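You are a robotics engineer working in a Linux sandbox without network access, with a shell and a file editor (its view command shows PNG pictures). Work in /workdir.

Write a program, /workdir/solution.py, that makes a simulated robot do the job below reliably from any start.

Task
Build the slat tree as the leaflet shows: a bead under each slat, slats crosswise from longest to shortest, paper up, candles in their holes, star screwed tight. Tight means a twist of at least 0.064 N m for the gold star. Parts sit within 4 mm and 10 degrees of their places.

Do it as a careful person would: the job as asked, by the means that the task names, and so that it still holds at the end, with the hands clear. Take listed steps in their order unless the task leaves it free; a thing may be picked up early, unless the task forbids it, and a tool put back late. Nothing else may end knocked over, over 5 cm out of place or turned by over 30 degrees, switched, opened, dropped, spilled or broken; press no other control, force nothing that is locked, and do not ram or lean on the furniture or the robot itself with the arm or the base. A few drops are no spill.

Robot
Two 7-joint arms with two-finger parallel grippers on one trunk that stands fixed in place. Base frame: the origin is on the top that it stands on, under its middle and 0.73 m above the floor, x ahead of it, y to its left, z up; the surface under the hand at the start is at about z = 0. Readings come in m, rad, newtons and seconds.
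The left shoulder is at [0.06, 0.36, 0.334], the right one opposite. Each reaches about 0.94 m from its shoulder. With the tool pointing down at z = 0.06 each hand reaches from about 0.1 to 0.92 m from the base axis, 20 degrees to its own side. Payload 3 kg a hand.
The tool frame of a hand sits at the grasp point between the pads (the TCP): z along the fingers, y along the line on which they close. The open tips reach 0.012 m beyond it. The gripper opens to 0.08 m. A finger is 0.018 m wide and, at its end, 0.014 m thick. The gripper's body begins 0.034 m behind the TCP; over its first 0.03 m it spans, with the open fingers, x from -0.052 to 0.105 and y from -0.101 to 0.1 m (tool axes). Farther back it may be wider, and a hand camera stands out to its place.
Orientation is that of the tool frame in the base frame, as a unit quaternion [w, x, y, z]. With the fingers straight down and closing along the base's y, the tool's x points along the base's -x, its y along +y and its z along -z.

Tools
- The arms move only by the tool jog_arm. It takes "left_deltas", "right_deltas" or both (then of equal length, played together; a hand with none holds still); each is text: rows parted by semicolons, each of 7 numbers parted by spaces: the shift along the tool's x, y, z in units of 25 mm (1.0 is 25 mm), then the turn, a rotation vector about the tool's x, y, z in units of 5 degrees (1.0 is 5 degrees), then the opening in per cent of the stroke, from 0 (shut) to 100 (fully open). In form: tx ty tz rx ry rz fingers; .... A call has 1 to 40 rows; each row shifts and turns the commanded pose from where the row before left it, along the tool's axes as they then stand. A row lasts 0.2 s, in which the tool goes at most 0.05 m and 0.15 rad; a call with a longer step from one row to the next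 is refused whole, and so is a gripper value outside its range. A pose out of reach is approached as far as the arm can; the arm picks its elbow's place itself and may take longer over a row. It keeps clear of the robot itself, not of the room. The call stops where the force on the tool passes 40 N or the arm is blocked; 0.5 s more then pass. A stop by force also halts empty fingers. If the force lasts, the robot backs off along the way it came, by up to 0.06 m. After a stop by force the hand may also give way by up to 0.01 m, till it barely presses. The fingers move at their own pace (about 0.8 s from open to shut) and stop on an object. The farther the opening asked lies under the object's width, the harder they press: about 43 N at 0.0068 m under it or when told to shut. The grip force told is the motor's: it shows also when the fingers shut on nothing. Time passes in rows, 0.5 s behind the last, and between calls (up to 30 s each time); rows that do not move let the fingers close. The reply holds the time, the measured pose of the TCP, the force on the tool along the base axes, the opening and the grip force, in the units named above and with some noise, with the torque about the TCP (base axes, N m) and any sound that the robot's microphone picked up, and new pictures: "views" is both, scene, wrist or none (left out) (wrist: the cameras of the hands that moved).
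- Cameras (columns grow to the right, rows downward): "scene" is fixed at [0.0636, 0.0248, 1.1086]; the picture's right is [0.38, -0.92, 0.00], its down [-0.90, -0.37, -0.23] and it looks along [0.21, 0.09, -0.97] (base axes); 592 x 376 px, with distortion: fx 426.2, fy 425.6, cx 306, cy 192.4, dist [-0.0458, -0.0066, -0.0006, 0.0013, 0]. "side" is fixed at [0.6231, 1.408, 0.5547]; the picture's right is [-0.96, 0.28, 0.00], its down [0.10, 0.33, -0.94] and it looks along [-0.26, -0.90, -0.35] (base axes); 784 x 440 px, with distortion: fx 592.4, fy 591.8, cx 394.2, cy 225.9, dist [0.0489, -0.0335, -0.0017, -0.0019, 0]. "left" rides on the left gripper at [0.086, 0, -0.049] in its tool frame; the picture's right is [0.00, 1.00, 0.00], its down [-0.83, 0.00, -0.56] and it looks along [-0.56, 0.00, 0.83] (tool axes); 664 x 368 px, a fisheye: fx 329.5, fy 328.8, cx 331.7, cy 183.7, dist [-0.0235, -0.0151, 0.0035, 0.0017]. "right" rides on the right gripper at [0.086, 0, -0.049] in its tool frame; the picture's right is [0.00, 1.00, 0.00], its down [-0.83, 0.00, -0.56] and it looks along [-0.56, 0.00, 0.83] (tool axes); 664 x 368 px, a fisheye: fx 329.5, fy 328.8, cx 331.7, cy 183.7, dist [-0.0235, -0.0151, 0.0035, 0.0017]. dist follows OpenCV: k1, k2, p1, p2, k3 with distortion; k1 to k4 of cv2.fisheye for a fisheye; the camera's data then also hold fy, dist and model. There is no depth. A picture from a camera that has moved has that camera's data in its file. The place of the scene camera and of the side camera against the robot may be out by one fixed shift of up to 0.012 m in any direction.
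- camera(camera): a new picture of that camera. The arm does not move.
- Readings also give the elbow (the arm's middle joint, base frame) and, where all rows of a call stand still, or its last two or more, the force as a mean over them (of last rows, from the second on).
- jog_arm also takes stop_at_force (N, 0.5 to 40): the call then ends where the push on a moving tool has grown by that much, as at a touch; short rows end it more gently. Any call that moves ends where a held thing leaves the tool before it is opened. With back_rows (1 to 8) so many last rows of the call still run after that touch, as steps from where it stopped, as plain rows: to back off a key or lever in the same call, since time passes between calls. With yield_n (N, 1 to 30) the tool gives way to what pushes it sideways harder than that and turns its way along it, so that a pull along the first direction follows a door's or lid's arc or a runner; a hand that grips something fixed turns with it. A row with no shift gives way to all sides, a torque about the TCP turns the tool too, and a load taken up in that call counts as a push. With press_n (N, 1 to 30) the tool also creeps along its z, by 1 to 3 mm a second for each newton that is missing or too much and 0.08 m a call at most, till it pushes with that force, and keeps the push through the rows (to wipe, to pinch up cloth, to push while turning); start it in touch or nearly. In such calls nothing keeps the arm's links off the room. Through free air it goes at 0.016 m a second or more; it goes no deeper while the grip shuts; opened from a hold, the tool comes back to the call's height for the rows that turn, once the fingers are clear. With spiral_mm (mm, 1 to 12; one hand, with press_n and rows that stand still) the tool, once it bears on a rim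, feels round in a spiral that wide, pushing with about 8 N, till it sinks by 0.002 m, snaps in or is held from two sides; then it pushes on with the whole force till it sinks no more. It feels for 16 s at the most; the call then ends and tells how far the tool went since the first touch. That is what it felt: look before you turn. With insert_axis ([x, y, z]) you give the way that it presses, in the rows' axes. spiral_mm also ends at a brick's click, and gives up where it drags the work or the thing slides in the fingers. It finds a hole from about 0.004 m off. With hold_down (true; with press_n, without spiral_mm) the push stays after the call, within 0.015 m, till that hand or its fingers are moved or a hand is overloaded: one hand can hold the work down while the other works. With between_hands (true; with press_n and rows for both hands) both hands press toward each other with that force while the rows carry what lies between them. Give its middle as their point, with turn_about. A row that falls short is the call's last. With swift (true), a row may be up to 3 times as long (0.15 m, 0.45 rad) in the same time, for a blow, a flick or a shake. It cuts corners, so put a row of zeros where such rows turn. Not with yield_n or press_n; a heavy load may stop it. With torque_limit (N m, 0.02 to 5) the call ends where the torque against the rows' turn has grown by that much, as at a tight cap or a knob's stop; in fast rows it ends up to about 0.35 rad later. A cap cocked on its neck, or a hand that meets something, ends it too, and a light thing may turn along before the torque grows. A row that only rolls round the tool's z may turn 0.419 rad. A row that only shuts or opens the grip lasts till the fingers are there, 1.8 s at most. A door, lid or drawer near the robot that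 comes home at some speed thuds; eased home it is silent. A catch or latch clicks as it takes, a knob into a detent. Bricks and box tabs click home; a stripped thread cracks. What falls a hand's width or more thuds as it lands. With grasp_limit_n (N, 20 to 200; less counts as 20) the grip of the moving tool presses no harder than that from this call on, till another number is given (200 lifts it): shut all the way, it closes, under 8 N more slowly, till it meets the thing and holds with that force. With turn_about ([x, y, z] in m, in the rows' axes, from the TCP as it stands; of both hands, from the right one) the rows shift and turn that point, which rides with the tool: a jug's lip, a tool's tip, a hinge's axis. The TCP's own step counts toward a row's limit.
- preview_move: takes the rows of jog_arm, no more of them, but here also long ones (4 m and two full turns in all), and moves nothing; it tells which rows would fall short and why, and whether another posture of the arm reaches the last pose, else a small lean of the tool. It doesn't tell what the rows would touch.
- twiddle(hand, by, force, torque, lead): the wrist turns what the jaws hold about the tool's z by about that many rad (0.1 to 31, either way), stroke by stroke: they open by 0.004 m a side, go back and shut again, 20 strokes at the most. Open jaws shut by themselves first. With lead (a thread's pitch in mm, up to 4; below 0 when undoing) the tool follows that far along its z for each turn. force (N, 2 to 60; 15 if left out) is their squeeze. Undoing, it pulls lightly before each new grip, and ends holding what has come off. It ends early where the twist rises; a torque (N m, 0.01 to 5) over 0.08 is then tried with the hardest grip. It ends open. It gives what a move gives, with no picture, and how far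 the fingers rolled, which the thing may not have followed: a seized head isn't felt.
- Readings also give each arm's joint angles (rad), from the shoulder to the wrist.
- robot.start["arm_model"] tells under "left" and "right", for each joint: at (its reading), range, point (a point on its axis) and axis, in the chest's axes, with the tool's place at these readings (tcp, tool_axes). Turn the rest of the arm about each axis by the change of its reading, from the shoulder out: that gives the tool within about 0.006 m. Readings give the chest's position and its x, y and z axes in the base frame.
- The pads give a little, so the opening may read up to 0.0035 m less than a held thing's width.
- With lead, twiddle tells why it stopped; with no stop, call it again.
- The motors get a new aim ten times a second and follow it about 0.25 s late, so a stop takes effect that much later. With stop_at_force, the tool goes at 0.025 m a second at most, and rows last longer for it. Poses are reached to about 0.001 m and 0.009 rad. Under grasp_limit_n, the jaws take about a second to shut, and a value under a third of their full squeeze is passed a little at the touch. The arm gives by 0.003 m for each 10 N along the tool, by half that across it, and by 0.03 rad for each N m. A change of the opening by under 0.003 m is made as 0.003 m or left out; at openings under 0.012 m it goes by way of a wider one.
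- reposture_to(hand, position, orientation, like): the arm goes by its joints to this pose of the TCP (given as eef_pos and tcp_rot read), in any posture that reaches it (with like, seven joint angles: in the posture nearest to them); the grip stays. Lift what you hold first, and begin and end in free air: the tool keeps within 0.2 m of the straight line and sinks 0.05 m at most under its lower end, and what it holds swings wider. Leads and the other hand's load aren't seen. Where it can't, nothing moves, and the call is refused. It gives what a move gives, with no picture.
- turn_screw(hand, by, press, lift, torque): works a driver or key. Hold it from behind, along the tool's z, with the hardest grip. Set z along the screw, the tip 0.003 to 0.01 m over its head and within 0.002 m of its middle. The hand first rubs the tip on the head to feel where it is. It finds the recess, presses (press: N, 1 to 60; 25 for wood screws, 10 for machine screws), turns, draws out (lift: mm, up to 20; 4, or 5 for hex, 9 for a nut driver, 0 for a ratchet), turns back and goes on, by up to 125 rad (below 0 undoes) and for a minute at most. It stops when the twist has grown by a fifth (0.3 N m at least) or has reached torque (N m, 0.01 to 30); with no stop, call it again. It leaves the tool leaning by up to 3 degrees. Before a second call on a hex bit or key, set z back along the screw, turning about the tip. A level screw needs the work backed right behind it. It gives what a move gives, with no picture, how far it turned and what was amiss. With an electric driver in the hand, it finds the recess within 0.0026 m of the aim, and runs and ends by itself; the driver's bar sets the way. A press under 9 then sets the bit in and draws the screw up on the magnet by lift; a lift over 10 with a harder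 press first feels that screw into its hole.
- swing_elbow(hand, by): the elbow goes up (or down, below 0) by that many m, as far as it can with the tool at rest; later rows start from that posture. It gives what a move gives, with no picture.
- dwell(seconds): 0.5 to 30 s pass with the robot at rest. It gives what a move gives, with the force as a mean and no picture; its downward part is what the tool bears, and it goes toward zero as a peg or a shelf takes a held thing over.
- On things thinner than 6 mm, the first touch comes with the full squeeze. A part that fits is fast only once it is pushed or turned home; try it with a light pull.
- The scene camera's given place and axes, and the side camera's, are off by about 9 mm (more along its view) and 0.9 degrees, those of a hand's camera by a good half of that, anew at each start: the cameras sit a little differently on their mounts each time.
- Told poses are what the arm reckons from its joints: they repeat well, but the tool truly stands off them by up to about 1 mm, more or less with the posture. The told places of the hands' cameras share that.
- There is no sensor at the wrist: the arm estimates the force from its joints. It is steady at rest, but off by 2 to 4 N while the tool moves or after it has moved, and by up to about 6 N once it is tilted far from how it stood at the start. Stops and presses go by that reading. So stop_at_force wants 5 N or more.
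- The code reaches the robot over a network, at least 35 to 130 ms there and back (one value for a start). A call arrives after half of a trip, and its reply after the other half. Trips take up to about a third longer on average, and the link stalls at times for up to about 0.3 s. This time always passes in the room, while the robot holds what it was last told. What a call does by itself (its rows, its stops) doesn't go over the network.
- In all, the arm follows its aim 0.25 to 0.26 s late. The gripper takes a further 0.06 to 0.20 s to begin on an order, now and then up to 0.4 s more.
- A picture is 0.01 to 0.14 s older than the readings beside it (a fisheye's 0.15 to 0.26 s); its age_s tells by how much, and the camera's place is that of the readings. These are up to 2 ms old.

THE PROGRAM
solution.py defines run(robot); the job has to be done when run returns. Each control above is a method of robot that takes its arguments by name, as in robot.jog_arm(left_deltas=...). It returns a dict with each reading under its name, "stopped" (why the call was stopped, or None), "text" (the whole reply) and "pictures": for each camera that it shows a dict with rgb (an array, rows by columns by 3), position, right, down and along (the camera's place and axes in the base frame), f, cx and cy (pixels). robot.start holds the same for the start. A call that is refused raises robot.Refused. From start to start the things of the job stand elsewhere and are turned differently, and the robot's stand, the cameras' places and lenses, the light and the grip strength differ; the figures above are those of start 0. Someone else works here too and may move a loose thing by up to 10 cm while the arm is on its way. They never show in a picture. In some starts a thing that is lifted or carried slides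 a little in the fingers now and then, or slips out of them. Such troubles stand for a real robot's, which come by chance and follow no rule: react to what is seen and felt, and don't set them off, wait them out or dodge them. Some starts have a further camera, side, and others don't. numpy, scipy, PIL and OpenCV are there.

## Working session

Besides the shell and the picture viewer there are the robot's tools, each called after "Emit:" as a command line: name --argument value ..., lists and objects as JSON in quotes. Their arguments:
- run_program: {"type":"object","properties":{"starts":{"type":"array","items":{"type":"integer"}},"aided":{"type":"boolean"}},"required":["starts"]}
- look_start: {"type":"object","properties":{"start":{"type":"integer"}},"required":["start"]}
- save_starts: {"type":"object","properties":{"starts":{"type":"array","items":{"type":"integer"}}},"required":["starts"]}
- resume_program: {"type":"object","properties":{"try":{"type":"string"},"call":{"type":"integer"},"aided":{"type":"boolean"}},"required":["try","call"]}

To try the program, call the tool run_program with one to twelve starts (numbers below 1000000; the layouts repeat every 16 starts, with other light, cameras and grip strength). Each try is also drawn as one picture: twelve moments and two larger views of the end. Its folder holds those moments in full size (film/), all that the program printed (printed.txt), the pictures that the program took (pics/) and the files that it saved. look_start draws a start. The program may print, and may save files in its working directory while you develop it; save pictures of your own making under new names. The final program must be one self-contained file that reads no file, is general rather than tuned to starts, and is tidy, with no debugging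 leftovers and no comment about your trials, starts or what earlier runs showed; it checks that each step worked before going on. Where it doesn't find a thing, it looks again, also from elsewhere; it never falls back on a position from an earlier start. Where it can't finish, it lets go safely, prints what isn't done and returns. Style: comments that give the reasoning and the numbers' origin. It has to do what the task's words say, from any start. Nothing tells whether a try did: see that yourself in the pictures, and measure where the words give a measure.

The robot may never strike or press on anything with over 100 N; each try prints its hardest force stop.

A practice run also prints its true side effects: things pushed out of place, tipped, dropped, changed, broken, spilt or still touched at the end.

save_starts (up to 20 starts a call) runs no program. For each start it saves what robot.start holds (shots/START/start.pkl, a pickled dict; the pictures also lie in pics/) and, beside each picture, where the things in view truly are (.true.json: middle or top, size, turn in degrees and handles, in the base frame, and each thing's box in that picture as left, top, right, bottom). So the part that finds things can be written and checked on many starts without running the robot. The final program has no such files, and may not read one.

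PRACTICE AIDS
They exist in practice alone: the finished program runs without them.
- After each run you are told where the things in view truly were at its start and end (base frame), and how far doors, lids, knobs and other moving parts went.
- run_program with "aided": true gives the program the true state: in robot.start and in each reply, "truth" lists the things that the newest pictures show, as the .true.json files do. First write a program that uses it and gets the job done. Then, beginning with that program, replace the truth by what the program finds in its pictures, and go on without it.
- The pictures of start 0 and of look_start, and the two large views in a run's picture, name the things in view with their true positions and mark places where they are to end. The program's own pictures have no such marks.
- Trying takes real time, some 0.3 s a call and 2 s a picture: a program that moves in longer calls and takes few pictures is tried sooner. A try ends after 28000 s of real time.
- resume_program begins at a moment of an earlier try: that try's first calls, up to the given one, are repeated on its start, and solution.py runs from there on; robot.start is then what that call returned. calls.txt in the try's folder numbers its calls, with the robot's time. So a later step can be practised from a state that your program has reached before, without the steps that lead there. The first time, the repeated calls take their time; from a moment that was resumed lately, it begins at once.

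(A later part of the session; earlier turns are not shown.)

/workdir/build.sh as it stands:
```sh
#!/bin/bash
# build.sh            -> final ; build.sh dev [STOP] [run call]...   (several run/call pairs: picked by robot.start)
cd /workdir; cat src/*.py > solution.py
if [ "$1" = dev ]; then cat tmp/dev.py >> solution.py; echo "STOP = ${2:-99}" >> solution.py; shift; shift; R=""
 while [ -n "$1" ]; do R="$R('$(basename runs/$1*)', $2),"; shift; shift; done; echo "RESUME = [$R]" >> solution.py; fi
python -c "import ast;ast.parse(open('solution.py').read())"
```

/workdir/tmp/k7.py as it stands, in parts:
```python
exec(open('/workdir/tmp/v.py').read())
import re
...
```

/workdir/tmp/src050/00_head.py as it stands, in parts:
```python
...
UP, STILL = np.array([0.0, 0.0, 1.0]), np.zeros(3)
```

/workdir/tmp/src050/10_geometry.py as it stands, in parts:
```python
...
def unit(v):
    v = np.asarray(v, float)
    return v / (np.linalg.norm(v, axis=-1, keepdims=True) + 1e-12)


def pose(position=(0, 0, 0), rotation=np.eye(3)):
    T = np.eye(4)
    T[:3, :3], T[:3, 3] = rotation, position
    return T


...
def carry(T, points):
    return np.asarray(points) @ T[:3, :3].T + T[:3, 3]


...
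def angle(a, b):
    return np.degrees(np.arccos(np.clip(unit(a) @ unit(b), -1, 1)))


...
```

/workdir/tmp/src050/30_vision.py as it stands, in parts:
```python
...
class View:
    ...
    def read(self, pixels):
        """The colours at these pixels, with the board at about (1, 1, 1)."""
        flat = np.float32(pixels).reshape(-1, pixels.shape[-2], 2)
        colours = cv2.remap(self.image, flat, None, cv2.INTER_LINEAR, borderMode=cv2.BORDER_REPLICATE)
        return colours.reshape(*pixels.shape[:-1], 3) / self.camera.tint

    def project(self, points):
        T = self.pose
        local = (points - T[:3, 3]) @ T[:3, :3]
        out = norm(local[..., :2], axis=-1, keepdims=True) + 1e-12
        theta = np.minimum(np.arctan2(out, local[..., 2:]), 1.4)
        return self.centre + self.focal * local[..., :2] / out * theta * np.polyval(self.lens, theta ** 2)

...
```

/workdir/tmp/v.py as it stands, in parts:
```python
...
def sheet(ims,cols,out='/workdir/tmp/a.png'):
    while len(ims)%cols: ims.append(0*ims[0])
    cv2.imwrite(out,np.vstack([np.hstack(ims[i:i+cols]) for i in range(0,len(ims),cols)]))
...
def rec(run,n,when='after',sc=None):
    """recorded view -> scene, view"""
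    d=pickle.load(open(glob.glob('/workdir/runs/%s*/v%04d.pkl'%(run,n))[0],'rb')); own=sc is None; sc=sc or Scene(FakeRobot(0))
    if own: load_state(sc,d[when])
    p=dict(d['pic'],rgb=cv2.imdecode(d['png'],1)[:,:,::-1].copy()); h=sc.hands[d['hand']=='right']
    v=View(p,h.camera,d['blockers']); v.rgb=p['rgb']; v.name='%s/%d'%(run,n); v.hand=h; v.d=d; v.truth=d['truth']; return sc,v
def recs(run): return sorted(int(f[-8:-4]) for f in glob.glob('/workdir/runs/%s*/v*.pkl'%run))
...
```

Emit:
run_program --starts '[480,481,482,483,485,486,488,489,491,492,493,494]' --aided false

```text
start 480: the program ran to its end; ended at 1371 s after 760 calls; force stops 0; side effects: none; picture: runs/050_start480/film.png
truly, at the start (base frame, m): red spacer bead middle [0.317, 0.059, 0.017], turned -56.0 degrees; longest tree slat middle [0.374, 0.5, 0.015], turned -90.0 degrees; red spacer bead middle [0.173, 0.044, 0.012], turned 54.0 degrees; extra long tree slat middle [0.173, 0.491, 0.013], turned 82.0 degrees; red spacer bead middle [0.389, 0.136, 0.017], turned 84.0 degrees; long tree slat middle [0.439, 0.49, 0.015], turned -90.0 degrees; red spacer bead middle [0.175, 0.149, 0.013], turned -88.0 degrees; medium tree slat middle [0.322, 0.551, 0.015], turned -97.0 degrees; red spacer bead middle [0.25, -0.069, 0.017], turned -70.0 degrees; short tree slat middle [0.265, -0.199, 0.015], turned 127.0 degrees; red spacer bead middle [0.48, 0.111, 0.017], turned -25.0 degrees; shortest tree slat middle [0.53, 0.531, 0.015], turned 132.0 degrees; wooden peg candle middle [0.404, 0.07, 0.034], turned -90.0 degrees; wooden peg candle middle [0.404, 0.028, 0.034], turned -90.0 degrees; wooden peg candle middle [0.404, -0.014, 0.034], turned -90.0 degrees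; wooden peg candle middle [0.404, -0.056, 0.034], turned -90.0 degrees
truly, at the end (base frame, m): red spacer bead middle [0.361, 0.234, 0.106], turned -70.0 degrees; longest tree slat middle [0.362, 0.233, 0.066], turned -89.0 degrees; red spacer bead middle [0.362, 0.234, 0.16], turned -7.0 degrees; extra long tree slat middle [0.361, 0.233, 0.093], turned 1.0 degrees; red spacer bead middle [0.362, 0.233, 0.052], turned 85.0 degrees; long tree slat middle [0.362, 0.233, 0.119], turned -89.0 degrees; red spacer bead middle [0.362, 0.233, 0.133], turned -90.0 degrees; medium tree slat middle [0.362, 0.234, 0.146], turned -179.0 degrees; red spacer bead middle [0.362, 0.234, 0.187], turned -29.0 degrees; short tree slat middle [0.362, 0.234, 0.173], turned -89.0 degrees; red spacer bead middle [0.362, 0.233, 0.079], turned 13.0 degrees; shortest tree slat middle [0.362, 0.234, 0.2], turned -178.0 degrees; wooden peg candle middle [0.363, 0.131, 0.086], turned -58.0 degrees; wooden peg candle middle [0.361, 0.335, 0.086], turned 48.0 degrees; wooden peg candle middle [0.274, 0.232, 0.113], turned 49.0 degrees; wooden peg candle middle [0.448, 0.235, 0.113], turned -130.0 degrees
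The tree is built.

start 481: the program ran to its end; ended at 1671 s after 872 calls; force stops 0; side effects: none; picture: runs/050_start481/film.png
truly, at the start (base frame, m): red spacer bead middle [0.339, -0.104, 0.017], turned -111.0 degrees; longest tree slat middle [0.374, 0.55, 0.015], turned -90.0 degrees; red spacer bead middle [0.446, -0.081, 0.017], turned 14.0 degrees; extra long tree slat middle [0.23, 0.497, 0.015], turned -85.0 degrees; red spacer bead middle [0.258, -0.166, 0.014], turned -37.0 degrees; long tree slat middle [0.439, 0.54, 0.015], turned -90.0 degrees; red spacer bead middle [0.209, -0.006, 0.017], turned -136.0 degrees; medium tree slat middle [0.309, 0.52, 0.015], turned -90.0 degrees; red spacer bead middle [0.206, 0.085, 0.017], turned 97.0 degrees; short tree slat middle [0.478, 0.159, 0.015], turned 64.0 degrees; red spacer bead middle [0.284, 0.086, 0.017], turned -31.0 degrees; shortest tree slat middle [0.572, 0.535, 0.015], turned -158.0 degrees; wooden peg candle middle [0.404, 0.12, 0.034], turned -90.0 degrees; wooden peg candle middle [0.404, 0.078, 0.034], turned -90.0 degrees; wooden peg candle middle [0.404, 0.036, 0.034], turned -90.0 degrees; wooden peg candle middle [0.404, -0.006, 0.034], turned -90.0 degrees
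truly, at the end (base frame, m): red spacer bead middle [0.364, 0.28, 0.16], turned -44.0 degrees; longest tree slat middle [0.364, 0.28, 0.066], turned -92.0 degrees; red spacer bead middle [0.364, 0.28, 0.133], turned -7.0 degrees; extra long tree slat middle [0.364, 0.28, 0.093], turned 178.0 degrees; red spacer bead middle [0.365, 0.28, 0.187], turned 134.0 degrees; long tree slat middle [0.364, 0.28, 0.119], turned 88.0 degrees; red spacer bead middle [0.364, 0.28, 0.106], turned 145.0 degrees; medium tree slat middle [0.364, 0.28, 0.146], turned 178.0 degrees; red spacer bead middle [0.363, 0.28, 0.079], turned 40.0 degrees; short tree slat middle [0.364, 0.28, 0.173], turned 88.0 degrees; red spacer bead middle [0.364, 0.28, 0.052], turned -83.0 degrees; shortest tree slat middle [0.364, 0.28, 0.2], turned -3.0 degrees; wooden peg candle middle [0.361, 0.178, 0.086], turned -69.0 degrees; wooden peg candle middle [0.368, 0.382, 0.087], turned -77.0 degrees; wooden peg candle middle [0.277, 0.282, 0.115], turned 43.0 degrees; wooden peg candle middle [0.451, 0.277, 0.113], turned 150.0 degrees
The tree is built.

start 482: the program ran to its end; ended at 1389 s after 751 calls; force stops 0; side effects: none; picture: runs/050_start482/film.png
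truly, at the start (base frame, m): red spacer bead middle [0.276, -0.146, 0.017], turned 31.0 degrees; longest tree slat middle [0.374, 0.45, 0.015], turned -90.0 degrees; red spacer bead middle [0.479, 0.049, 0.017], turned 68.0 degrees; extra long tree slat middle [0.207, 0.51, 0.015], turned 68.0 degrees; red spacer bead middle [0.451, -0.175, 0.017], turned -57.0 degrees; long tree slat middle [0.439, 0.44, 0.015], turned -90.0 degrees; red spacer bead middle [0.195, -0.041, 0.017], turned -51.0 degrees; medium tree slat middle [0.309, 0.42, 0.015], turned -90.0 degrees; red spacer bead middle [0.498, 0.156, 0.017], turned 2.0 degrees; short tree slat middle [0.484, -0.06, 0.015], turned -90.0 degrees; red spacer bead middle [0.175, 0.052, 0.013], turned -109.0 degrees; shortest tree slat middle [0.528, 0.427, 0.015], turned -169.0 degrees; wooden peg candle middle [0.404, 0.02, 0.034], turned -90.0 degrees; wooden peg candle middle [0.404, -0.022, 0.034], turned -90.0 degrees; wooden peg candle middle [0.404, -0.064, 0.034], turned -90.0 degrees; wooden peg candle middle [0.404, -0.106, 0.034], turned -90.0 degrees
truly, at the end (base frame, m): red spacer bead middle [0.361, 0.185, 0.16], turned 129.0 degrees; longest tree slat middle [0.36, 0.185, 0.066], turned 89.0 degrees; red spacer bead middle [0.36, 0.185, 0.079], turned 73.0 degrees; extra long tree slat middle [0.36, 0.185, 0.093], turned -1.0 degrees; red spacer bead middle [0.36, 0.185, 0.187], turned 23.0 degrees; long tree slat middle [0.361, 0.185, 0.119], turned 89.0 degrees; red spacer bead middle [0.36, 0.185, 0.133], turned -43.0 degrees; medium tree slat middle [0.361, 0.185, 0.146], turned 179.0 degrees; red spacer bead middle [0.36, 0.185, 0.052], turned -21.0 degrees; short tree slat middle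 [0.361, 0.185, 0.173], turned -91.0 degrees; shortest tree slat middle [0.36, 0.185, 0.2], turned -1.0 degrees; wooden peg candle middle [0.363, 0.287, 0.087], turned 118.0 degrees; wooden peg candle middle [0.358, 0.082, 0.087], turned -142.0 degrees; wooden peg candle middle [0.273, 0.187, 0.113], turned 45.0 degrees; wooden peg candle middle [0.447, 0.183, 0.114], turned -132.0 degrees; wooden peg candle middle [0.363, 0.258, 0.142], turned -44.0 degrees
The tree is built.

start 483: the program ran to its end; ended at 1483 s after 776 calls; force stops 0; side effects: none; picture: runs/050_start483/film.png
truly, at the start (base frame, m): red spacer bead middle [0.194, -0.149, 0.017], turned 105.0 degrees; longest tree slat middle [0.374, 0.25, 0.015], turned -90.0 degrees; red spacer bead middle [0.203, -0.087, 0.017], turned -46.0 degrees; extra long tree slat middle [0.254, 0.196, 0.015], turned 93.0 degrees; red spacer bead middle [0.511, -0.409, 0.017], turned -21.0 degrees; long tree slat middle [0.439, 0.24, 0.015], turned -90.0 degrees; red spacer bead middle [0.424, -0.452, 0.017], turned 129.0 degrees; medium tree slat middle [0.133, 0.181, 0.006], turned 91.0 degrees; red spacer bead middle [0.543, -0.287, 0.017], turned 101.0 degrees; short tree slat middle [0.456, -0.186, 0.015], turned -88.0 degrees; red spacer bead middle [0.245, -0.414, 0.017], turned -178.0 degrees; shortest tree slat middle [0.513, 0.268, 0.015], turned 126.0 degrees; wooden peg candle middle [0.404, -0.18, 0.034], turned -90.0 degrees; wooden peg candle middle [0.404, -0.222, 0.034], turned -90.0 degrees; wooden peg candle middle [0.404, -0.264, 0.034], turned -90.0 degrees; wooden peg candle middle [0.404, -0.306, 0.034], turned -90.0 degrees
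truly, at the end (base frame, m): red spacer bead middle [0.358, -0.018, 0.079], turned 117.0 degrees; longest tree slat middle [0.358, -0.018, 0.066], turned -93.0 degrees; red spacer bead middle [0.358, -0.017, 0.052], turned -93.0 degrees; extra long tree slat middle [0.359, -0.018, 0.093], turned -3.0 degrees; red spacer bead middle [0.359, -0.019, 0.16], turned 43.0 degrees; long tree slat middle [0.359, -0.018, 0.119], turned -91.0 degrees; red spacer bead middle [0.359, -0.019, 0.187], turned -117.0 degrees; medium tree slat middle [0.359, -0.018, 0.146], turned 178.0 degrees; red spacer bead middle [0.359, -0.018, 0.106], turned 115.0 degrees; short tree slat middle [0.359, -0.018, 0.173], turned -92.0 degrees; red spacer bead middle [0.359, -0.018, 0.133], turned -164.0 degrees; shortest tree slat middle [0.358, -0.018, 0.2], turned 178.0 degrees; wooden peg candle middle [0.354, -0.12, 0.086], turned -128.0 degrees; wooden peg candle middle [0.363, 0.084, 0.087], turned 60.0 degrees; wooden peg candle middle [0.272, -0.014, 0.113], turned 36.0 degrees; wooden peg candle middle [0.446, -0.023, 0.113], turned -120.0 degrees
The tree is built.

start 485: the program ran to its end; ended at 1554 s after 886 calls; force stops 0; side effects: none; picture: runs/050_start485/film.png
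truly, at the start (base frame, m): red spacer bead middle [0.34, -0.118, 0.017], turned -75.0 degrees; longest tree slat middle [0.375, 0.479, 0.015], turned -96.0 degrees; red spacer bead middle [0.178, -0.047, 0.014], turned -160.0 degrees; extra long tree slat middle [0.23, 0.408, 0.015], turned -105.0 degrees; red spacer bead middle [0.177, 0.035, 0.013], turned -59.0 degrees; long tree slat middle [0.439, 0.44, 0.015], turned -90.0 degrees; red spacer bead middle [0.311, 0.089, 0.017], turned -100.0 degrees; medium tree slat middle [0.309, 0.42, 0.015], turned -90.0 degrees; red spacer bead middle [0.57, -0.09, 0.017], turned -26.0 degrees; short tree slat middle [0.482, -0.11, 0.015], turned -138.0 degrees; red spacer bead middle [0.32, -0.267, 0.013], turned 17.0 degrees; shortest tree slat middle [0.553, 0.423, 0.015], turned -173.0 degrees; wooden peg candle middle [0.404, 0.02, 0.034], turned -90.0 degrees; wooden peg candle middle [0.404, -0.022, 0.034], turned -90.0 degrees; wooden peg candle middle [0.404, -0.064, 0.034], turned -90.0 degrees; wooden peg candle middle [0.404, -0.106, 0.034], turned -90.0 degrees
truly, at the end (base frame, m): red spacer bead middle [0.361, 0.178, 0.133], turned 3.0 degrees; longest tree slat middle [0.361, 0.178, 0.066], turned 89.0 degrees; red spacer bead middle [0.361, 0.178, 0.106], turned 82.0 degrees; extra long tree slat middle [0.361, 0.178, 0.093], turned 180.0 degrees; red spacer bead middle [0.361, 0.178, 0.079], turned -71.0 degrees; long tree slat middle [0.361, 0.178, 0.119], turned 89.0 degrees; red spacer bead middle [0.361, 0.177, 0.052], turned -150.0 degrees; medium tree slat middle [0.361, 0.178, 0.146], turned 179.0 degrees; red spacer bead middle [0.361, 0.178, 0.16], turned 14.0 degrees; short tree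 slat middle [0.361, 0.178, 0.173], turned -91.0 degrees; red spacer bead middle [0.361, 0.178, 0.187], turned -156.0 degrees; shortest tree slat middle [0.361, 0.178, 0.2], turned -1.0 degrees; wooden peg candle middle [0.363, 0.28, 0.087], turned 121.0 degrees; wooden peg candle middle [0.358, 0.075, 0.087], turned 101.0 degrees; wooden peg candle middle [0.273, 0.178, 0.113], turned 40.0 degrees; wooden peg candle middle [0.448, 0.177, 0.113], turned -132.0 degrees
Looking again: the bead didn't slide down to its place
Looking again: the fingers missed the 170 mm slat
Looking again: the 170 mm slat slipped out of the fingers
The tree is built.

start 486: the program ran to its end; ended at 1644 s after 846 calls; force stops 0; side effects: none; picture: runs/050_start486/film.png
truly, at the start (base frame, m): red spacer bead middle [0.168, 0.086, 0.017], turned -70.0 degrees; longest tree slat middle [0.324, 0.5, 0.015], turned -90.0 degrees; red spacer bead middle [0.234, -0.219, 0.012], turned 169.0 degrees; extra long tree slat middle [0.105, 0.481, 0.013], turned -12.0 degrees; red spacer bead middle [0.305, 0.085, 0.017], turned -146.0 degrees; long tree slat middle [0.389, 0.49, 0.015], turned -90.0 degrees; red spacer bead middle [0.447, -0.166, 0.017], turned 67.0 degrees; medium tree slat middle [0.251, 0.439, 0.015], turned 85.0 degrees; red spacer bead middle [0.214, 0.2, 0.017], turned -15.0 degrees; short tree slat middle [0.326, -0.221, 0.013], turned 139.0 degrees; red spacer bead middle [0.139, -0.069, 0.017], turned -162.0 degrees; shortest tree slat middle [0.49, 0.512, 0.015], turned -82.0 degrees; wooden peg candle middle [0.354, 0.07, 0.034], turned -90.0 degrees; wooden peg candle middle [0.354, 0.028, 0.034], turned -90.0 degrees; wooden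 peg candle middle [0.354, -0.014, 0.034], turned -90.0 degrees; wooden peg candle middle [0.354, -0.056, 0.034], turned -90.0 degrees
truly, at the end (base frame, m): red spacer bead middle [0.308, 0.228, 0.079], turned -90.0 degrees; longest tree slat middle [0.308, 0.228, 0.066], turned 89.0 degrees; red spacer bead middle [0.308, 0.228, 0.187], turned 87.0 degrees; extra long tree slat middle [0.308, 0.228, 0.093], turned -2.0 degrees; red spacer bead middle [0.309, 0.228, 0.052], turned -92.0 degrees; long tree slat middle [0.308, 0.228, 0.119], turned 88.0 degrees; red spacer bead middle [0.308, 0.229, 0.16], turned 77.0 degrees; medium tree slat middle [0.308, 0.228, 0.146], turned -2.0 degrees; red spacer bead middle [0.308, 0.228, 0.106], turned -179.0 degrees; short tree slat middle [0.308, 0.228, 0.173], turned -92.0 degrees; red spacer bead middle [0.308, 0.228, 0.133], turned -93.0 degrees; shortest tree slat middle [0.308, 0.228, 0.2], turned 178.0 degrees; wooden peg candle middle [0.31, 0.33, 0.087], turned 40.0 degrees; wooden peg candle middle [0.306, 0.126, 0.087], turned 131.0 degrees; wooden peg candle middle [0.395, 0.226, 0.113], turned -133.0 degrees; wooden peg candle middle [0.221, 0.231, 0.114], turned 49.0 degrees
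Looking again: the fingers missed the bead
The tree is built.

start 488: the program ran to its end; ended at 1689 s after 882 calls; force stops 0; side effects: none; picture: runs/050_start488/film.png
truly, at the start (base frame, m): red spacer bead middle [0.212, 0.229, 0.017], turned -138.0 degrees; longest tree slat middle [0.324, 0.55, 0.015], turned -90.0 degrees; red spacer bead middle [0.214, 0.105, 0.017], turned 51.0 degrees; extra long tree slat middle [0.137, 0.578, 0.015], turned 76.0 degrees; red spacer bead middle [0.299, 0.147, 0.017], turned 107.0 degrees; long tree slat middle [0.389, 0.54, 0.015], turned -90.0 degrees; red spacer bead middle [0.222, -0.102, 0.017], turned -6.0 degrees; medium tree slat middle [0.259, 0.52, 0.015], turned -90.0 degrees; red spacer bead middle [0.285, -0.167, 0.013], turned -42.0 degrees; short tree slat middle [0.468, 0.026, 0.015], turned 17.0 degrees; red spacer bead middle [0.224, 0.162, 0.017], turned 91.0 degrees; shortest tree slat middle [0.511, 0.568, 0.015], turned 33.0 degrees; wooden peg candle middle [0.354, 0.12, 0.034], turned -90.0 degrees; wooden peg candle middle [0.354, 0.078, 0.034], turned -90.0 degrees; wooden peg candle middle [0.354, 0.036, 0.034], turned -90.0 degrees; wooden peg candle middle [0.354, -0.006, 0.034], turned -90.0 degrees
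truly, at the end (base frame, m): red spacer bead middle [0.313, 0.278, 0.052], turned -4.0 degrees; longest tree slat middle [0.313, 0.277, 0.066], turned -92.0 degrees; red spacer bead middle [0.314, 0.277, 0.106], turned -155.0 degrees; extra long tree slat middle [0.314, 0.277, 0.093], turned 177.0 degrees; red spacer bead middle [0.314, 0.277, 0.133], turned -155.0 degrees; long tree slat middle [0.314, 0.278, 0.119], turned -91.0 degrees; red spacer bead middle [0.314, 0.277, 0.187], turned -136.0 degrees; medium tree slat middle [0.314, 0.277, 0.146], turned -1.0 degrees; red spacer bead middle [0.314, 0.277, 0.16], turned 52.0 degrees; short tree slat middle [0.314, 0.278, 0.173], turned -92.0 degrees; red spacer bead middle [0.313, 0.277, 0.079], turned -133.0 degrees; shortest tree slat middle [0.314, 0.277, 0.2], turned 177.0 degrees; wooden peg candle middle [0.309, 0.175, 0.087], turned -151.0 degrees; wooden peg candle middle [0.317, 0.379, 0.087], turned 111.0 degrees; wooden peg candle middle [0.401, 0.273, 0.114], turned -153.0 degrees; wooden peg candle middle [0.227, 0.282, 0.113], turned 38.0 degrees
Looking again: the fingers missed the bead
The tree is built.

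start 489: the program ran to its end; ended at 1653 s after 887 calls; force stops 0; side effects: none; picture: runs/050_start489/film.png
truly, at the start (base frame, m): red spacer bead middle [0.176, 0.236, 0.013], turned 130.0 degrees; longest tree slat middle [0.374, 0.55, 0.015], turned -90.0 degrees; red spacer bead middle [0.426, -0.141, 0.017], turned -120.0 degrees; extra long tree slat middle [0.239, 0.577, 0.015], turned 84.0 degrees; red spacer bead middle [0.174, 0.153, 0.012], turned -84.0 degrees; long tree slat middle [0.143, 0.524, 0.006], turned -84.0 degrees; red spacer bead middle [0.352, 0.115, 0.017], turned -94.0 degrees; medium tree slat middle [0.324, 0.648, 0.015], turned -92.0 degrees; red spacer bead middle [0.24, 0.181, 0.017], turned 171.0 degrees; short tree slat middle [0.327, -0.17, 0.013], turned -15.0 degrees; red spacer bead middle [0.2, 0.069, 0.017], turned 145.0 degrees; shortest tree slat middle [0.504, 0.5, 0.015], turned -90.0 degrees; wooden peg candle middle [0.404, 0.12, 0.034], turned -90.0 degrees; wooden peg candle middle [0.404, 0.078, 0.034], turned -90.0 degrees; wooden peg candle middle [0.404, 0.036, 0.034], turned -90.0 degrees; wooden peg candle middle [0.404, -0.006, 0.034], turned -90.0 degrees
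truly, at the end (base frame, m): red spacer bead middle [0.361, 0.281, 0.106], turned 28.0 degrees; longest tree slat middle [0.361, 0.281, 0.066], turned -93.0 degrees; red spacer bead middle [0.361, 0.281, 0.187], turned -102.0 degrees; extra long tree slat middle [0.361, 0.281, 0.093], turned -3.0 degrees; red spacer bead middle [0.361, 0.281, 0.133], turned -95.0 degrees; long tree slat middle [0.361, 0.281, 0.119], turned 87.0 degrees; red spacer bead middle [0.361, 0.281, 0.079], turned -90.0 degrees; medium tree slat middle [0.361, 0.281, 0.146], turned 177.0 degrees; red spacer bead middle [0.361, 0.282, 0.052], turned 135.0 degrees; short tree slat middle [0.361, 0.281, 0.173], turned 87.0 degrees; red spacer bead middle [0.361, 0.282, 0.16], turned 75.0 degrees; shortest tree slat middle [0.361, 0.281, 0.2], turned 179.0 degrees; wooden peg candle middle [0.356, 0.178, 0.086], turned -72.0 degrees; wooden peg candle middle [0.366, 0.383, 0.087], turned 50.0 degrees; wooden peg candle middle [0.274, 0.285, 0.114], turned 62.0 degrees; wooden peg candle middle [0.448, 0.276, 0.113], turned 150.0 degrees
Looking again: the 200 mm slat slipped out of the fingers
The tree is built.

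start 491: the program ran to its end; ended at 1610 s after 860 calls; force stops 0; side effects: none; picture: runs/050_start491/film.png
truly, at the start (base frame, m): red spacer bead middle [0.376, -0.131, 0.017], turned 155.0 degrees; longest tree slat middle [0.156, 0.512, 0.012], turned -72.0 degrees; red spacer bead middle [0.322, 0.132, 0.017], turned 9.0 degrees; extra long tree slat middle [0.244, 0.545, 0.015], turned -90.0 degrees; red spacer bead middle [0.358, 0.038, 0.017], turned 107.0 degrees; long tree slat middle [0.439, 0.54, 0.015], turned -90.0 degrees; red spacer bead middle [0.223, -0.085, 0.017], turned -27.0 degrees; medium tree slat middle [0.309, 0.52, 0.015], turned -90.0 degrees; red spacer bead middle [0.494, 0.135, 0.017], turned 43.0 degrees; short tree slat middle [0.479, -0.058, 0.015], turned 42.0 degrees; red spacer bead middle [0.317, -0.098, 0.017], turned -18.0 degrees; shortest tree slat middle [0.58, 0.561, 0.015], turned -52.0 degrees; wooden peg candle middle [0.404, 0.12, 0.034], turned -90.0 degrees; wooden peg candle middle [0.404, 0.078, 0.034], turned -90.0 degrees; wooden peg candle middle [0.404, 0.036, 0.034], turned -90.0 degrees; wooden peg candle middle [0.404, -0.006, 0.034], turned -90.0 degrees
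truly, at the end (base frame, m): red spacer bead middle [0.362, 0.279, 0.187], turned -148.0 degrees; longest tree slat middle [0.363, 0.28, 0.066], turned 87.0 degrees; red spacer bead middle [0.363, 0.28, 0.052], turned -17.0 degrees; extra long tree slat middle [0.362, 0.28, 0.093], turned 178.0 degrees; red spacer bead middle [0.362, 0.279, 0.106], turned -176.0 degrees; long tree slat middle [0.362, 0.28, 0.119], turned -92.0 degrees; red spacer bead middle [0.362, 0.279, 0.16], turned -96.0 degrees; medium tree slat middle [0.362, 0.28, 0.146], turned 177.0 degrees; red spacer bead middle [0.363, 0.28, 0.079], turned 40.0 degrees; short tree slat middle [0.362, 0.28, 0.173], turned 87.0 degrees; red spacer bead middle [0.362, 0.28, 0.133], turned -51.0 degrees; shortest tree slat middle [0.363, 0.28, 0.2], turned 173.0 degrees; wooden peg candle middle [0.368, 0.382, 0.087], turned 41.0 degrees; wooden peg candle middle [0.358, 0.177, 0.087], turned -63.0 degrees; wooden peg candle middle [0.275, 0.284, 0.113], turned 40.0 degrees; wooden peg candle middle [0.449, 0.277, 0.113], turned 153.0 degrees
Looking again: the star slipped out of the fingers
The tree is built.

start 492: the program ran to its end; ended at 1360 s after 767 calls; force stops 0; side effects: none; picture: runs/050_start492/film.png
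truly, at the start (base frame, m): red spacer bead middle [0.405, 0.082, 0.017], turned -78.0 degrees; longest tree slat middle [0.374, 0.45, 0.015], turned -90.0 degrees; red spacer bead middle [0.177, -0.022, 0.013], turned 56.0 degrees; extra long tree slat middle [0.244, 0.445, 0.015], turned -90.0 degrees; red spacer bead middle [0.399, -0.253, 0.017], turned -79.0 degrees; long tree slat middle [0.451, 0.425, 0.015], turned 88.0 degrees; red spacer bead middle [0.277, 0.048, 0.017], turned 173.0 degrees; medium tree slat middle [0.186, 0.412, 0.015], turned -81.0 degrees; red spacer bead middle [0.185, -0.164, 0.017], turned -95.0 degrees; short tree slat middle [0.498, -0.153, 0.015], turned 26.0 degrees; red spacer bead middle [0.344, -0.03, 0.017], turned 18.0 degrees; shortest tree slat middle [0.566, 0.476, 0.015], turned 89.0 degrees; wooden peg candle middle [0.404, 0.02, 0.034], turned -90.0 degrees; wooden peg candle middle [0.404, -0.022, 0.034], turned -90.0 degrees; wooden peg candle middle [0.404, -0.064, 0.034], turned -90.0 degrees; wooden peg candle middle [0.404, -0.106, 0.034], turned -90.0 degrees
truly, at the end (base frame, m): red spacer bead middle [0.359, 0.184, 0.052], turned -41.0 degrees; longest tree slat middle [0.359, 0.183, 0.066], turned 89.0 degrees; red spacer bead middle [0.359, 0.183, 0.133], turned 43.0 degrees; extra long tree slat middle [0.359, 0.183, 0.093], turned -180.0 degrees; red spacer bead middle [0.359, 0.183, 0.187], turned 61.0 degrees; long tree slat middle [0.359, 0.183, 0.119], turned -91.0 degrees; red spacer bead middle [0.36, 0.183, 0.079], turned 134.0 degrees; medium tree slat middle [0.359, 0.183, 0.146], turned 179.0 degrees; red spacer bead middle [0.359, 0.183, 0.16], turned -24.0 degrees; short tree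 slat middle [0.359, 0.183, 0.173], turned -91.0 degrees; red spacer bead middle [0.359, 0.183, 0.106], turned 56.0 degrees; shortest tree slat middle [0.359, 0.183, 0.2], turned -1.0 degrees; wooden peg candle middle [0.361, 0.286, 0.086], turned 64.0 degrees; wooden peg candle middle [0.358, 0.082, 0.088], turned -61.0 degrees; wooden peg candle middle [0.272, 0.183, 0.113], turned 66.0 degrees; wooden peg candle middle [0.446, 0.183, 0.113], turned -138.0 degrees
The tree is built.

start 493: the program ran to its end; ended at 1325 s after 760 calls; force stops 0; side effects: none; picture: runs/050_start493/film.png
truly, at the start (base frame, m): red spacer bead middle [0.289, -0.112, 0.017], turned 75.0 degrees; longest tree slat middle [0.358, 0.428, 0.015], turned 87.0 degrees; red spacer bead middle [0.477, -0.221, 0.017], turned -97.0 degrees; extra long tree slat middle [0.208, 0.534, 0.015], turned -173.0 degrees; red spacer bead middle [0.57, -0.063, 0.017], turned 74.0 degrees; long tree slat middle [0.443, 0.429, 0.015], turned -79.0 degrees; red spacer bead middle [0.378, -0.244, 0.017], turned -21.0 degrees; medium tree slat middle [0.203, 0.389, 0.015], turned -64.0 degrees; red spacer bead middle [0.425, 0.079, 0.017], turned 149.0 degrees; short tree slat middle [0.484, -0.06, 0.015], turned -90.0 degrees; red spacer bead middle [0.529, -0.162, 0.017], turned 42.0 degrees; shortest tree slat middle [0.533, 0.433, 0.015], turned -165.0 degrees; wooden peg candle middle [0.404, 0.02, 0.034], turned -90.0 degrees; wooden peg candle middle [0.404, -0.022, 0.034], turned -90.0 degrees; wooden peg candle middle [0.404, -0.064, 0.034], turned -90.0 degrees; wooden peg candle middle [0.404, -0.106, 0.034], turned -90.0 degrees
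truly, at the end (base frame, m): red spacer bead middle [0.361, 0.178, 0.079], turned 137.0 degrees; longest tree slat middle [0.361, 0.178, 0.066], turned -91.0 degrees; red spacer bead middle [0.361, 0.178, 0.16], turned -23.0 degrees; extra long tree slat middle [0.36, 0.178, 0.093], turned 178.0 degrees; long tree slat middle [0.36, 0.178, 0.119], turned 88.0 degrees; red spacer bead middle [0.361, 0.178, 0.187], turned 151.0 degrees; medium tree slat middle [0.361, 0.178, 0.146], turned -1.0 degrees; red spacer bead middle [0.36, 0.178, 0.052], turned 143.0 degrees; short tree slat middle [0.361, 0.178, 0.173], turned 89.0 degrees; red spacer bead middle [0.36, 0.178, 0.133], turned 32.0 degrees; shortest tree slat middle [0.361, 0.178, 0.2], turned -1.0 degrees; wooden peg candle middle [0.363, 0.28, 0.086], turned 125.0 degrees; wooden peg candle middle [0.359, 0.075, 0.086], turned 107.0 degrees; wooden peg candle middle [0.273, 0.18, 0.113], turned 43.0 degrees; wooden peg candle middle [0.447, 0.176, 0.113], turned -132.0 degrees; wooden peg candle middle [0.363, 0.25, 0.14], turned -42.0 degrees
The tree is built.

start 494: the program ran to its end; ended at 1469 s after 795 calls; force stops 0; side effects: none; picture: runs/050_start494/film.png
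truly, at the start (base frame, m): red spacer bead middle [0.178, 0.025, 0.014], turned -73.0 degrees; longest tree slat middle [0.374, 0.4, 0.015], turned -90.0 degrees; red spacer bead middle [0.229, -0.224, 0.017], turned -112.0 degrees; extra long tree slat middle [0.217, 0.456, 0.015], turned -116.0 degrees; red spacer bead middle [0.492, -0.043, 0.017], turned 179.0 degrees; long tree slat middle [0.432, 0.438, 0.015], turned 101.0 degrees; red spacer bead middle [0.196, -0.068, 0.017], turned -46.0 degrees; medium tree slat middle [0.309, 0.37, 0.015], turned -90.0 degrees; red spacer bead middle [0.299, -0.32, 0.012], turned -14.0 degrees; short tree slat middle [0.454, -0.161, 0.015], turned 79.0 degrees; red spacer bead middle [0.527, -0.173, 0.017], turned -94.0 degrees; shortest tree slat middle [0.523, 0.437, 0.015], turned -25.0 degrees; wooden peg candle middle [0.404, -0.03, 0.034], turned -90.0 degrees; wooden peg candle middle [0.404, -0.072, 0.034], turned -90.0 degrees; wooden peg candle middle [0.404, -0.114, 0.034], turned -90.0 degrees; wooden peg candle middle [0.404, -0.156, 0.034], turned -90.0 degrees
truly, at the end (base frame, m): red spacer bead middle [0.362, 0.129, 0.052], turned -73.0 degrees; longest tree slat middle [0.362, 0.129, 0.066], turned 90.0 degrees; red spacer bead middle [0.362, 0.13, 0.16], turned 4.0 degrees; extra long tree slat middle [0.362, 0.13, 0.093], turned 180.0 degrees; red spacer bead middle [0.363, 0.129, 0.079], turned 179.0 degrees; long tree slat middle [0.362, 0.129, 0.119], turned -90.0 degrees; red spacer bead middle [0.362, 0.13, 0.106], turned -88.0 degrees; medium tree slat middle [0.362, 0.13, 0.146], turned -180.0 degrees; red spacer bead middle [0.362, 0.13, 0.187], turned -33.0 degrees; short tree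 slat middle [0.362, 0.13, 0.173], turned 90.0 degrees; red spacer bead middle [0.362, 0.13, 0.133], turned -21.0 degrees; shortest tree slat middle [0.362, 0.13, 0.2], turned 0.0 degrees; wooden peg candle middle [0.361, 0.231, 0.086], turned 118.0 degrees; wooden peg candle middle [0.363, 0.027, 0.087], turned -134.0 degrees; wooden peg candle middle [0.275, 0.13, 0.113], turned 45.0 degrees; wooden peg candle middle [0.449, 0.129, 0.113], turned -140.0 degrees
Looking again: the bead didn't slide down to its place
The tree is built.
```

```bash
cd /workdir && ./build.sh && ls runs/050_start480 | grep -v '^v0' | head -20; ls runs/050_start480/film; python -c "
import cv2,glob
for f in sorted(glob.glob('runs/050_start480/film/*'))[-3:]: print(f,cv2.imread(f).shape if f.endswith('png') else '')"
```

```text
calls.txt
ck.pkl
film
film.png
log.txt
pics
printed.txt
solution.py
00_0s.png
01_36s.png
02_107s.png
03_162s.png
04_235s.png
05_331s.png
06_459s.png
07_632s.png
08_867s.png
09_1020s.png
10_1196s.png
11_1371s.png
runs/050_start480/film/09_1020s.png (400, 640, 3)
runs/050_start480/film/10_1196s.png (400, 640, 3)
runs/050_start480/film/11_1371s.png (400, 640, 3)
```

View /workdir/runs/050_start491/film.png

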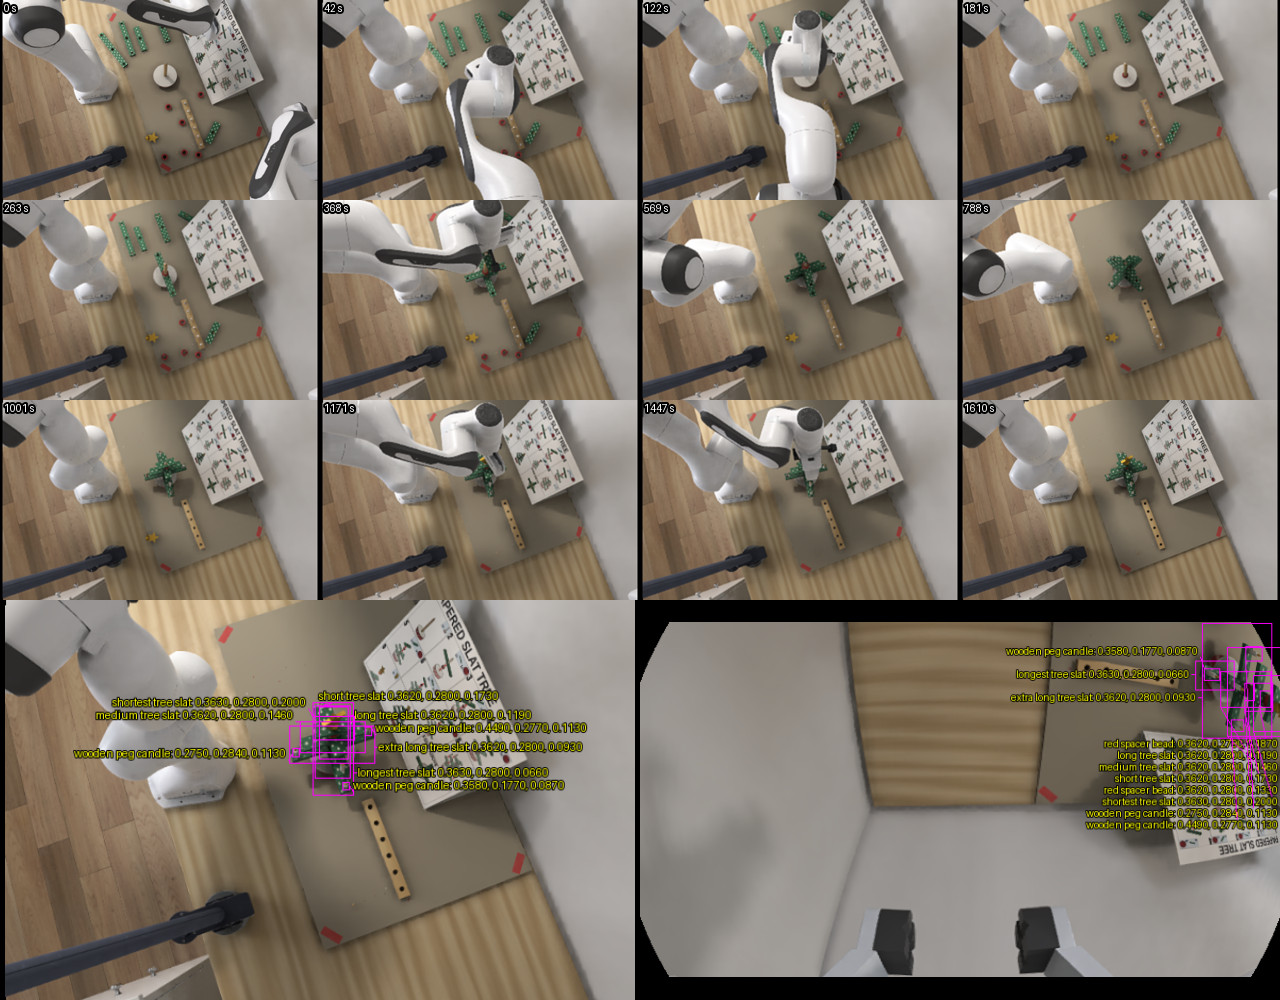

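```bash
cd /workdir && cat > tmp/ends.py <<'EOF'
exec(open('/workdir/tmp/v.py').read())
ims=[]
for d in sorted(glob.glob('/workdir/runs/%s_*'%sys.argv[1])):
    run=d.split('/')[-1]; best=None
    for n in recs(run)[-8:]:
        sc,v=rec(run,n); c=carry(sc.foot.pose,(0,0,.15)); p=v.project(c[None])[0]
        ray=unit(v.pose[:3,3]-c); s=angle(ray,UP)
        if 70<p[0]<594 and 80<p[1]<290 and (best is None or s>best[0]): best=(s,v,p,norm(v.pose[:3,3]-c))
    s,v,p,dist=best; w=int(330*.3/dist)
    im=cv2.resize(cv2.getRectSubPix(v.rgb[:,:,::-1].copy(),(w,w),tuple(map(float,p))),(400,400),interpolation=cv2.INTER_CUBIC)
    cv2.putText(im,run[-3:],(5,15),0,.5,(0,255,255)); ims.append(im)
sheet(ims,4)
EOF
python tmp/ends.py 050; for s in 485 486 488 489 491 494; do echo "== $s"; grep -n -B7 "TROUBLE" runs/050_start$s/log.txt | grep -v "   off" | cut -c1-210; done
```

```text
== 485
244-   #135 jog_ l t=266 [357.4 179.7 198.6] F [-1.1 -0.1  1.4] Tz 0.05 gap 42.6  thud
245-   #136 jog_ l t=268 [355.3 135.8 248.6] F [-0.1 -0.2  0.6] Tz 0.04 gap 42.6  
247-   #138 camera left
248-     tree 1 0.83/0.22 [359.2 180.6   9.2] h-0.1 tilt 0.06 
249-     fit bead False 0.80/0.10 [359.1 180.5  79.4] h-30.1 
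250:  TROUBLE the bead didn't slide down to its place
--
382-   #228 jog_ l t=425 [438.6 448.3  22.6] F [0.6 0.1 1.1] Tz 0.18 gap 43.3 stop_=10  
384-   #229 jog_ l t=426 [438.4 448.4  22.3] F [0.5 0.2 1.2] Tz 0.18 gap 0.0  
385-   #230 jog_ l t=427 [438.4 448.4  22.3] F [0.5 0.1 1.2] Tz 0.18 gap 42.6  
386-   #231 jog_ l t=429 [438.4 447.4  83.4] F [-0.2 -0.4  0.2] Tz 0.04 gap 42.6  
388:  TROUBLE the fingers missed the 170 mm slat
--
437-   #265 jog_ l t=498 [375.4 481.   22.8] F [-0.4  0.7  1.5] Tz 0.04 gap 42.6 stop_=10  
439-   #266 jog_ l t=499 [375.4 481.1  22.8] F [-0.4  0.6  2.1] Tz 0.05 gap 29.3  
440-   #267 jog_ l t=500 [374.  481.3  83.4] F [ 0.2 -0.3 -0.3] Tz -0.02 gap 29.3  
442-   #268 repo l t=502 [424.2 446.2 163.5] F [-0.8 -0.1 -0.5] Tz 0.01 gap 0.0 STOP stopped (left hand): the held thing left the tool; the commanded pose is now the measured one thud
443:  TROUBLE the 170 mm slat slipped out of the fingers
== 486
137-   #67 jog_ r t=152 [216.1 200.5  22.3] F [0.3 0.1 3. ] Tz 0.11 gap 43.0 stop_=10  
139-   #68 jog_ r t=154 [215.8 199.7  22. ] F [ 0.3 -0.2  1.5] Tz 0.13 gap 0.0  
140-   #69 jog_ r t=155 [216.1 200.6  22.1] F [0.9 0.1 0.3] Tz 0.06 gap 43.0  
141-   #70 jog_ r t=157 [215.2 199.5  81.5] F [-1.9  0.6  2.2] Tz -0.10 gap 43.0  
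143:  TROUBLE the fingers missed the bead
== 488
418-     fit bead True 0.98/1.00 [ 223.9 -103.6   14.2] h66.1 
419-   #241 jog_ r t=483 [ 224.3 -103.    82.2] F [-0.5  0.  -0.1] Tz -0.06 gap 42.8  
421-   #242 jog_ r t=488 [ 224.2 -102.3   30.3] F [-0.2  0.1  0.5] Tz -0.01 gap 42.8 stop_=10 STOP stopped in row 24 (right hand): the force on the tool changed by as much as was asked; the commanded pose now  
423-   #243 jog_ r t=490 [ 224.8 -103.8   81.5] F [-0.4 -0.2  0.3] Tz -0.06 gap 42.8  
425:  TROUBLE the fingers missed the bead
== 489
236-     fit 200 mm slat True 0.94/0.78 [239.2 577.8  15.8] h83.6 
237-   #130 jog_ l t=259 [239.2 587.8  85.4] F [ 0.2  0.2 -0.1] Tz 0.14 gap 42.5  
239-   #131 jog_ l t=265 [239.6 587.5  25.9] F [-0.3 -0.3  0.8] Tz 0.20 gap 42.5 stop_=10  
241-   #132 jog_ l t=266 [239.6 587.5  26. ] F [-0.7 -0.2  1.3] Tz 0.23 gap 29.5  
242-   #133 jog_ l t=268 [239.1 588.5  85.4] F [ 1.1 -0.3 -0.9] Tz 0.29 gap 0.0 STOP stopped in row 4 (left hand): the held thing left the tool; the commanded pose is now the measured one 
243:  TROUBLE the 200 mm slat slipped out of the fingers
== 491
855-     fit star True 0.99/1.00 [168.9  28.   15.8] h75.6 
856-   #523 jog_ l t=1012 [168.   28.2  84.1] F [-0.7  0.  -1.4] Tz -0.10 gap 34.9  
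858-   #524 jog_ l t=1018 [168.5  27.5  23.1] F [ 0.1  1.  -0.9] Tz 0.13 gap 34.9 stop_=10  
860-   #525 jog_ l t=1019 [168.6  27.5  23.3] F [ 0.   0.2 -0.9] Tz 0.08 gap 21.1  
861-   #526 jog_ l t=1020 [167.9  27.1  73.7] F [-0.3 -2.2 -1.6] Tz -0.16 gap 0.0 STOP stopped in row 4 (left hand): the held thing left the tool; the commanded pose is now the measured one 
862:  TROUBLE the star slipped out of the fingers
== 494
151-   #75 jog_ r t=170 [360.3 130.  196.1] F [ 1.5  0.1 -1.1] Tz 0.09 gap 42.8  thud
152-   #76 jog_ r t=172 [357.7  85.3 246.8] F [ 0.5  1.2 -0.9] Tz 0.12 gap 42.8  
154-   #78 camera right
155-     tree 1 0.81/0.47 [359.5 131.6   8.7] h1.1 tilt 0.15 
156-     fit bead False 0.00/0.00 [359.4 131.5  52.1] h1.1 
157:  TROUBLE the bead didn't slide down to its place
```

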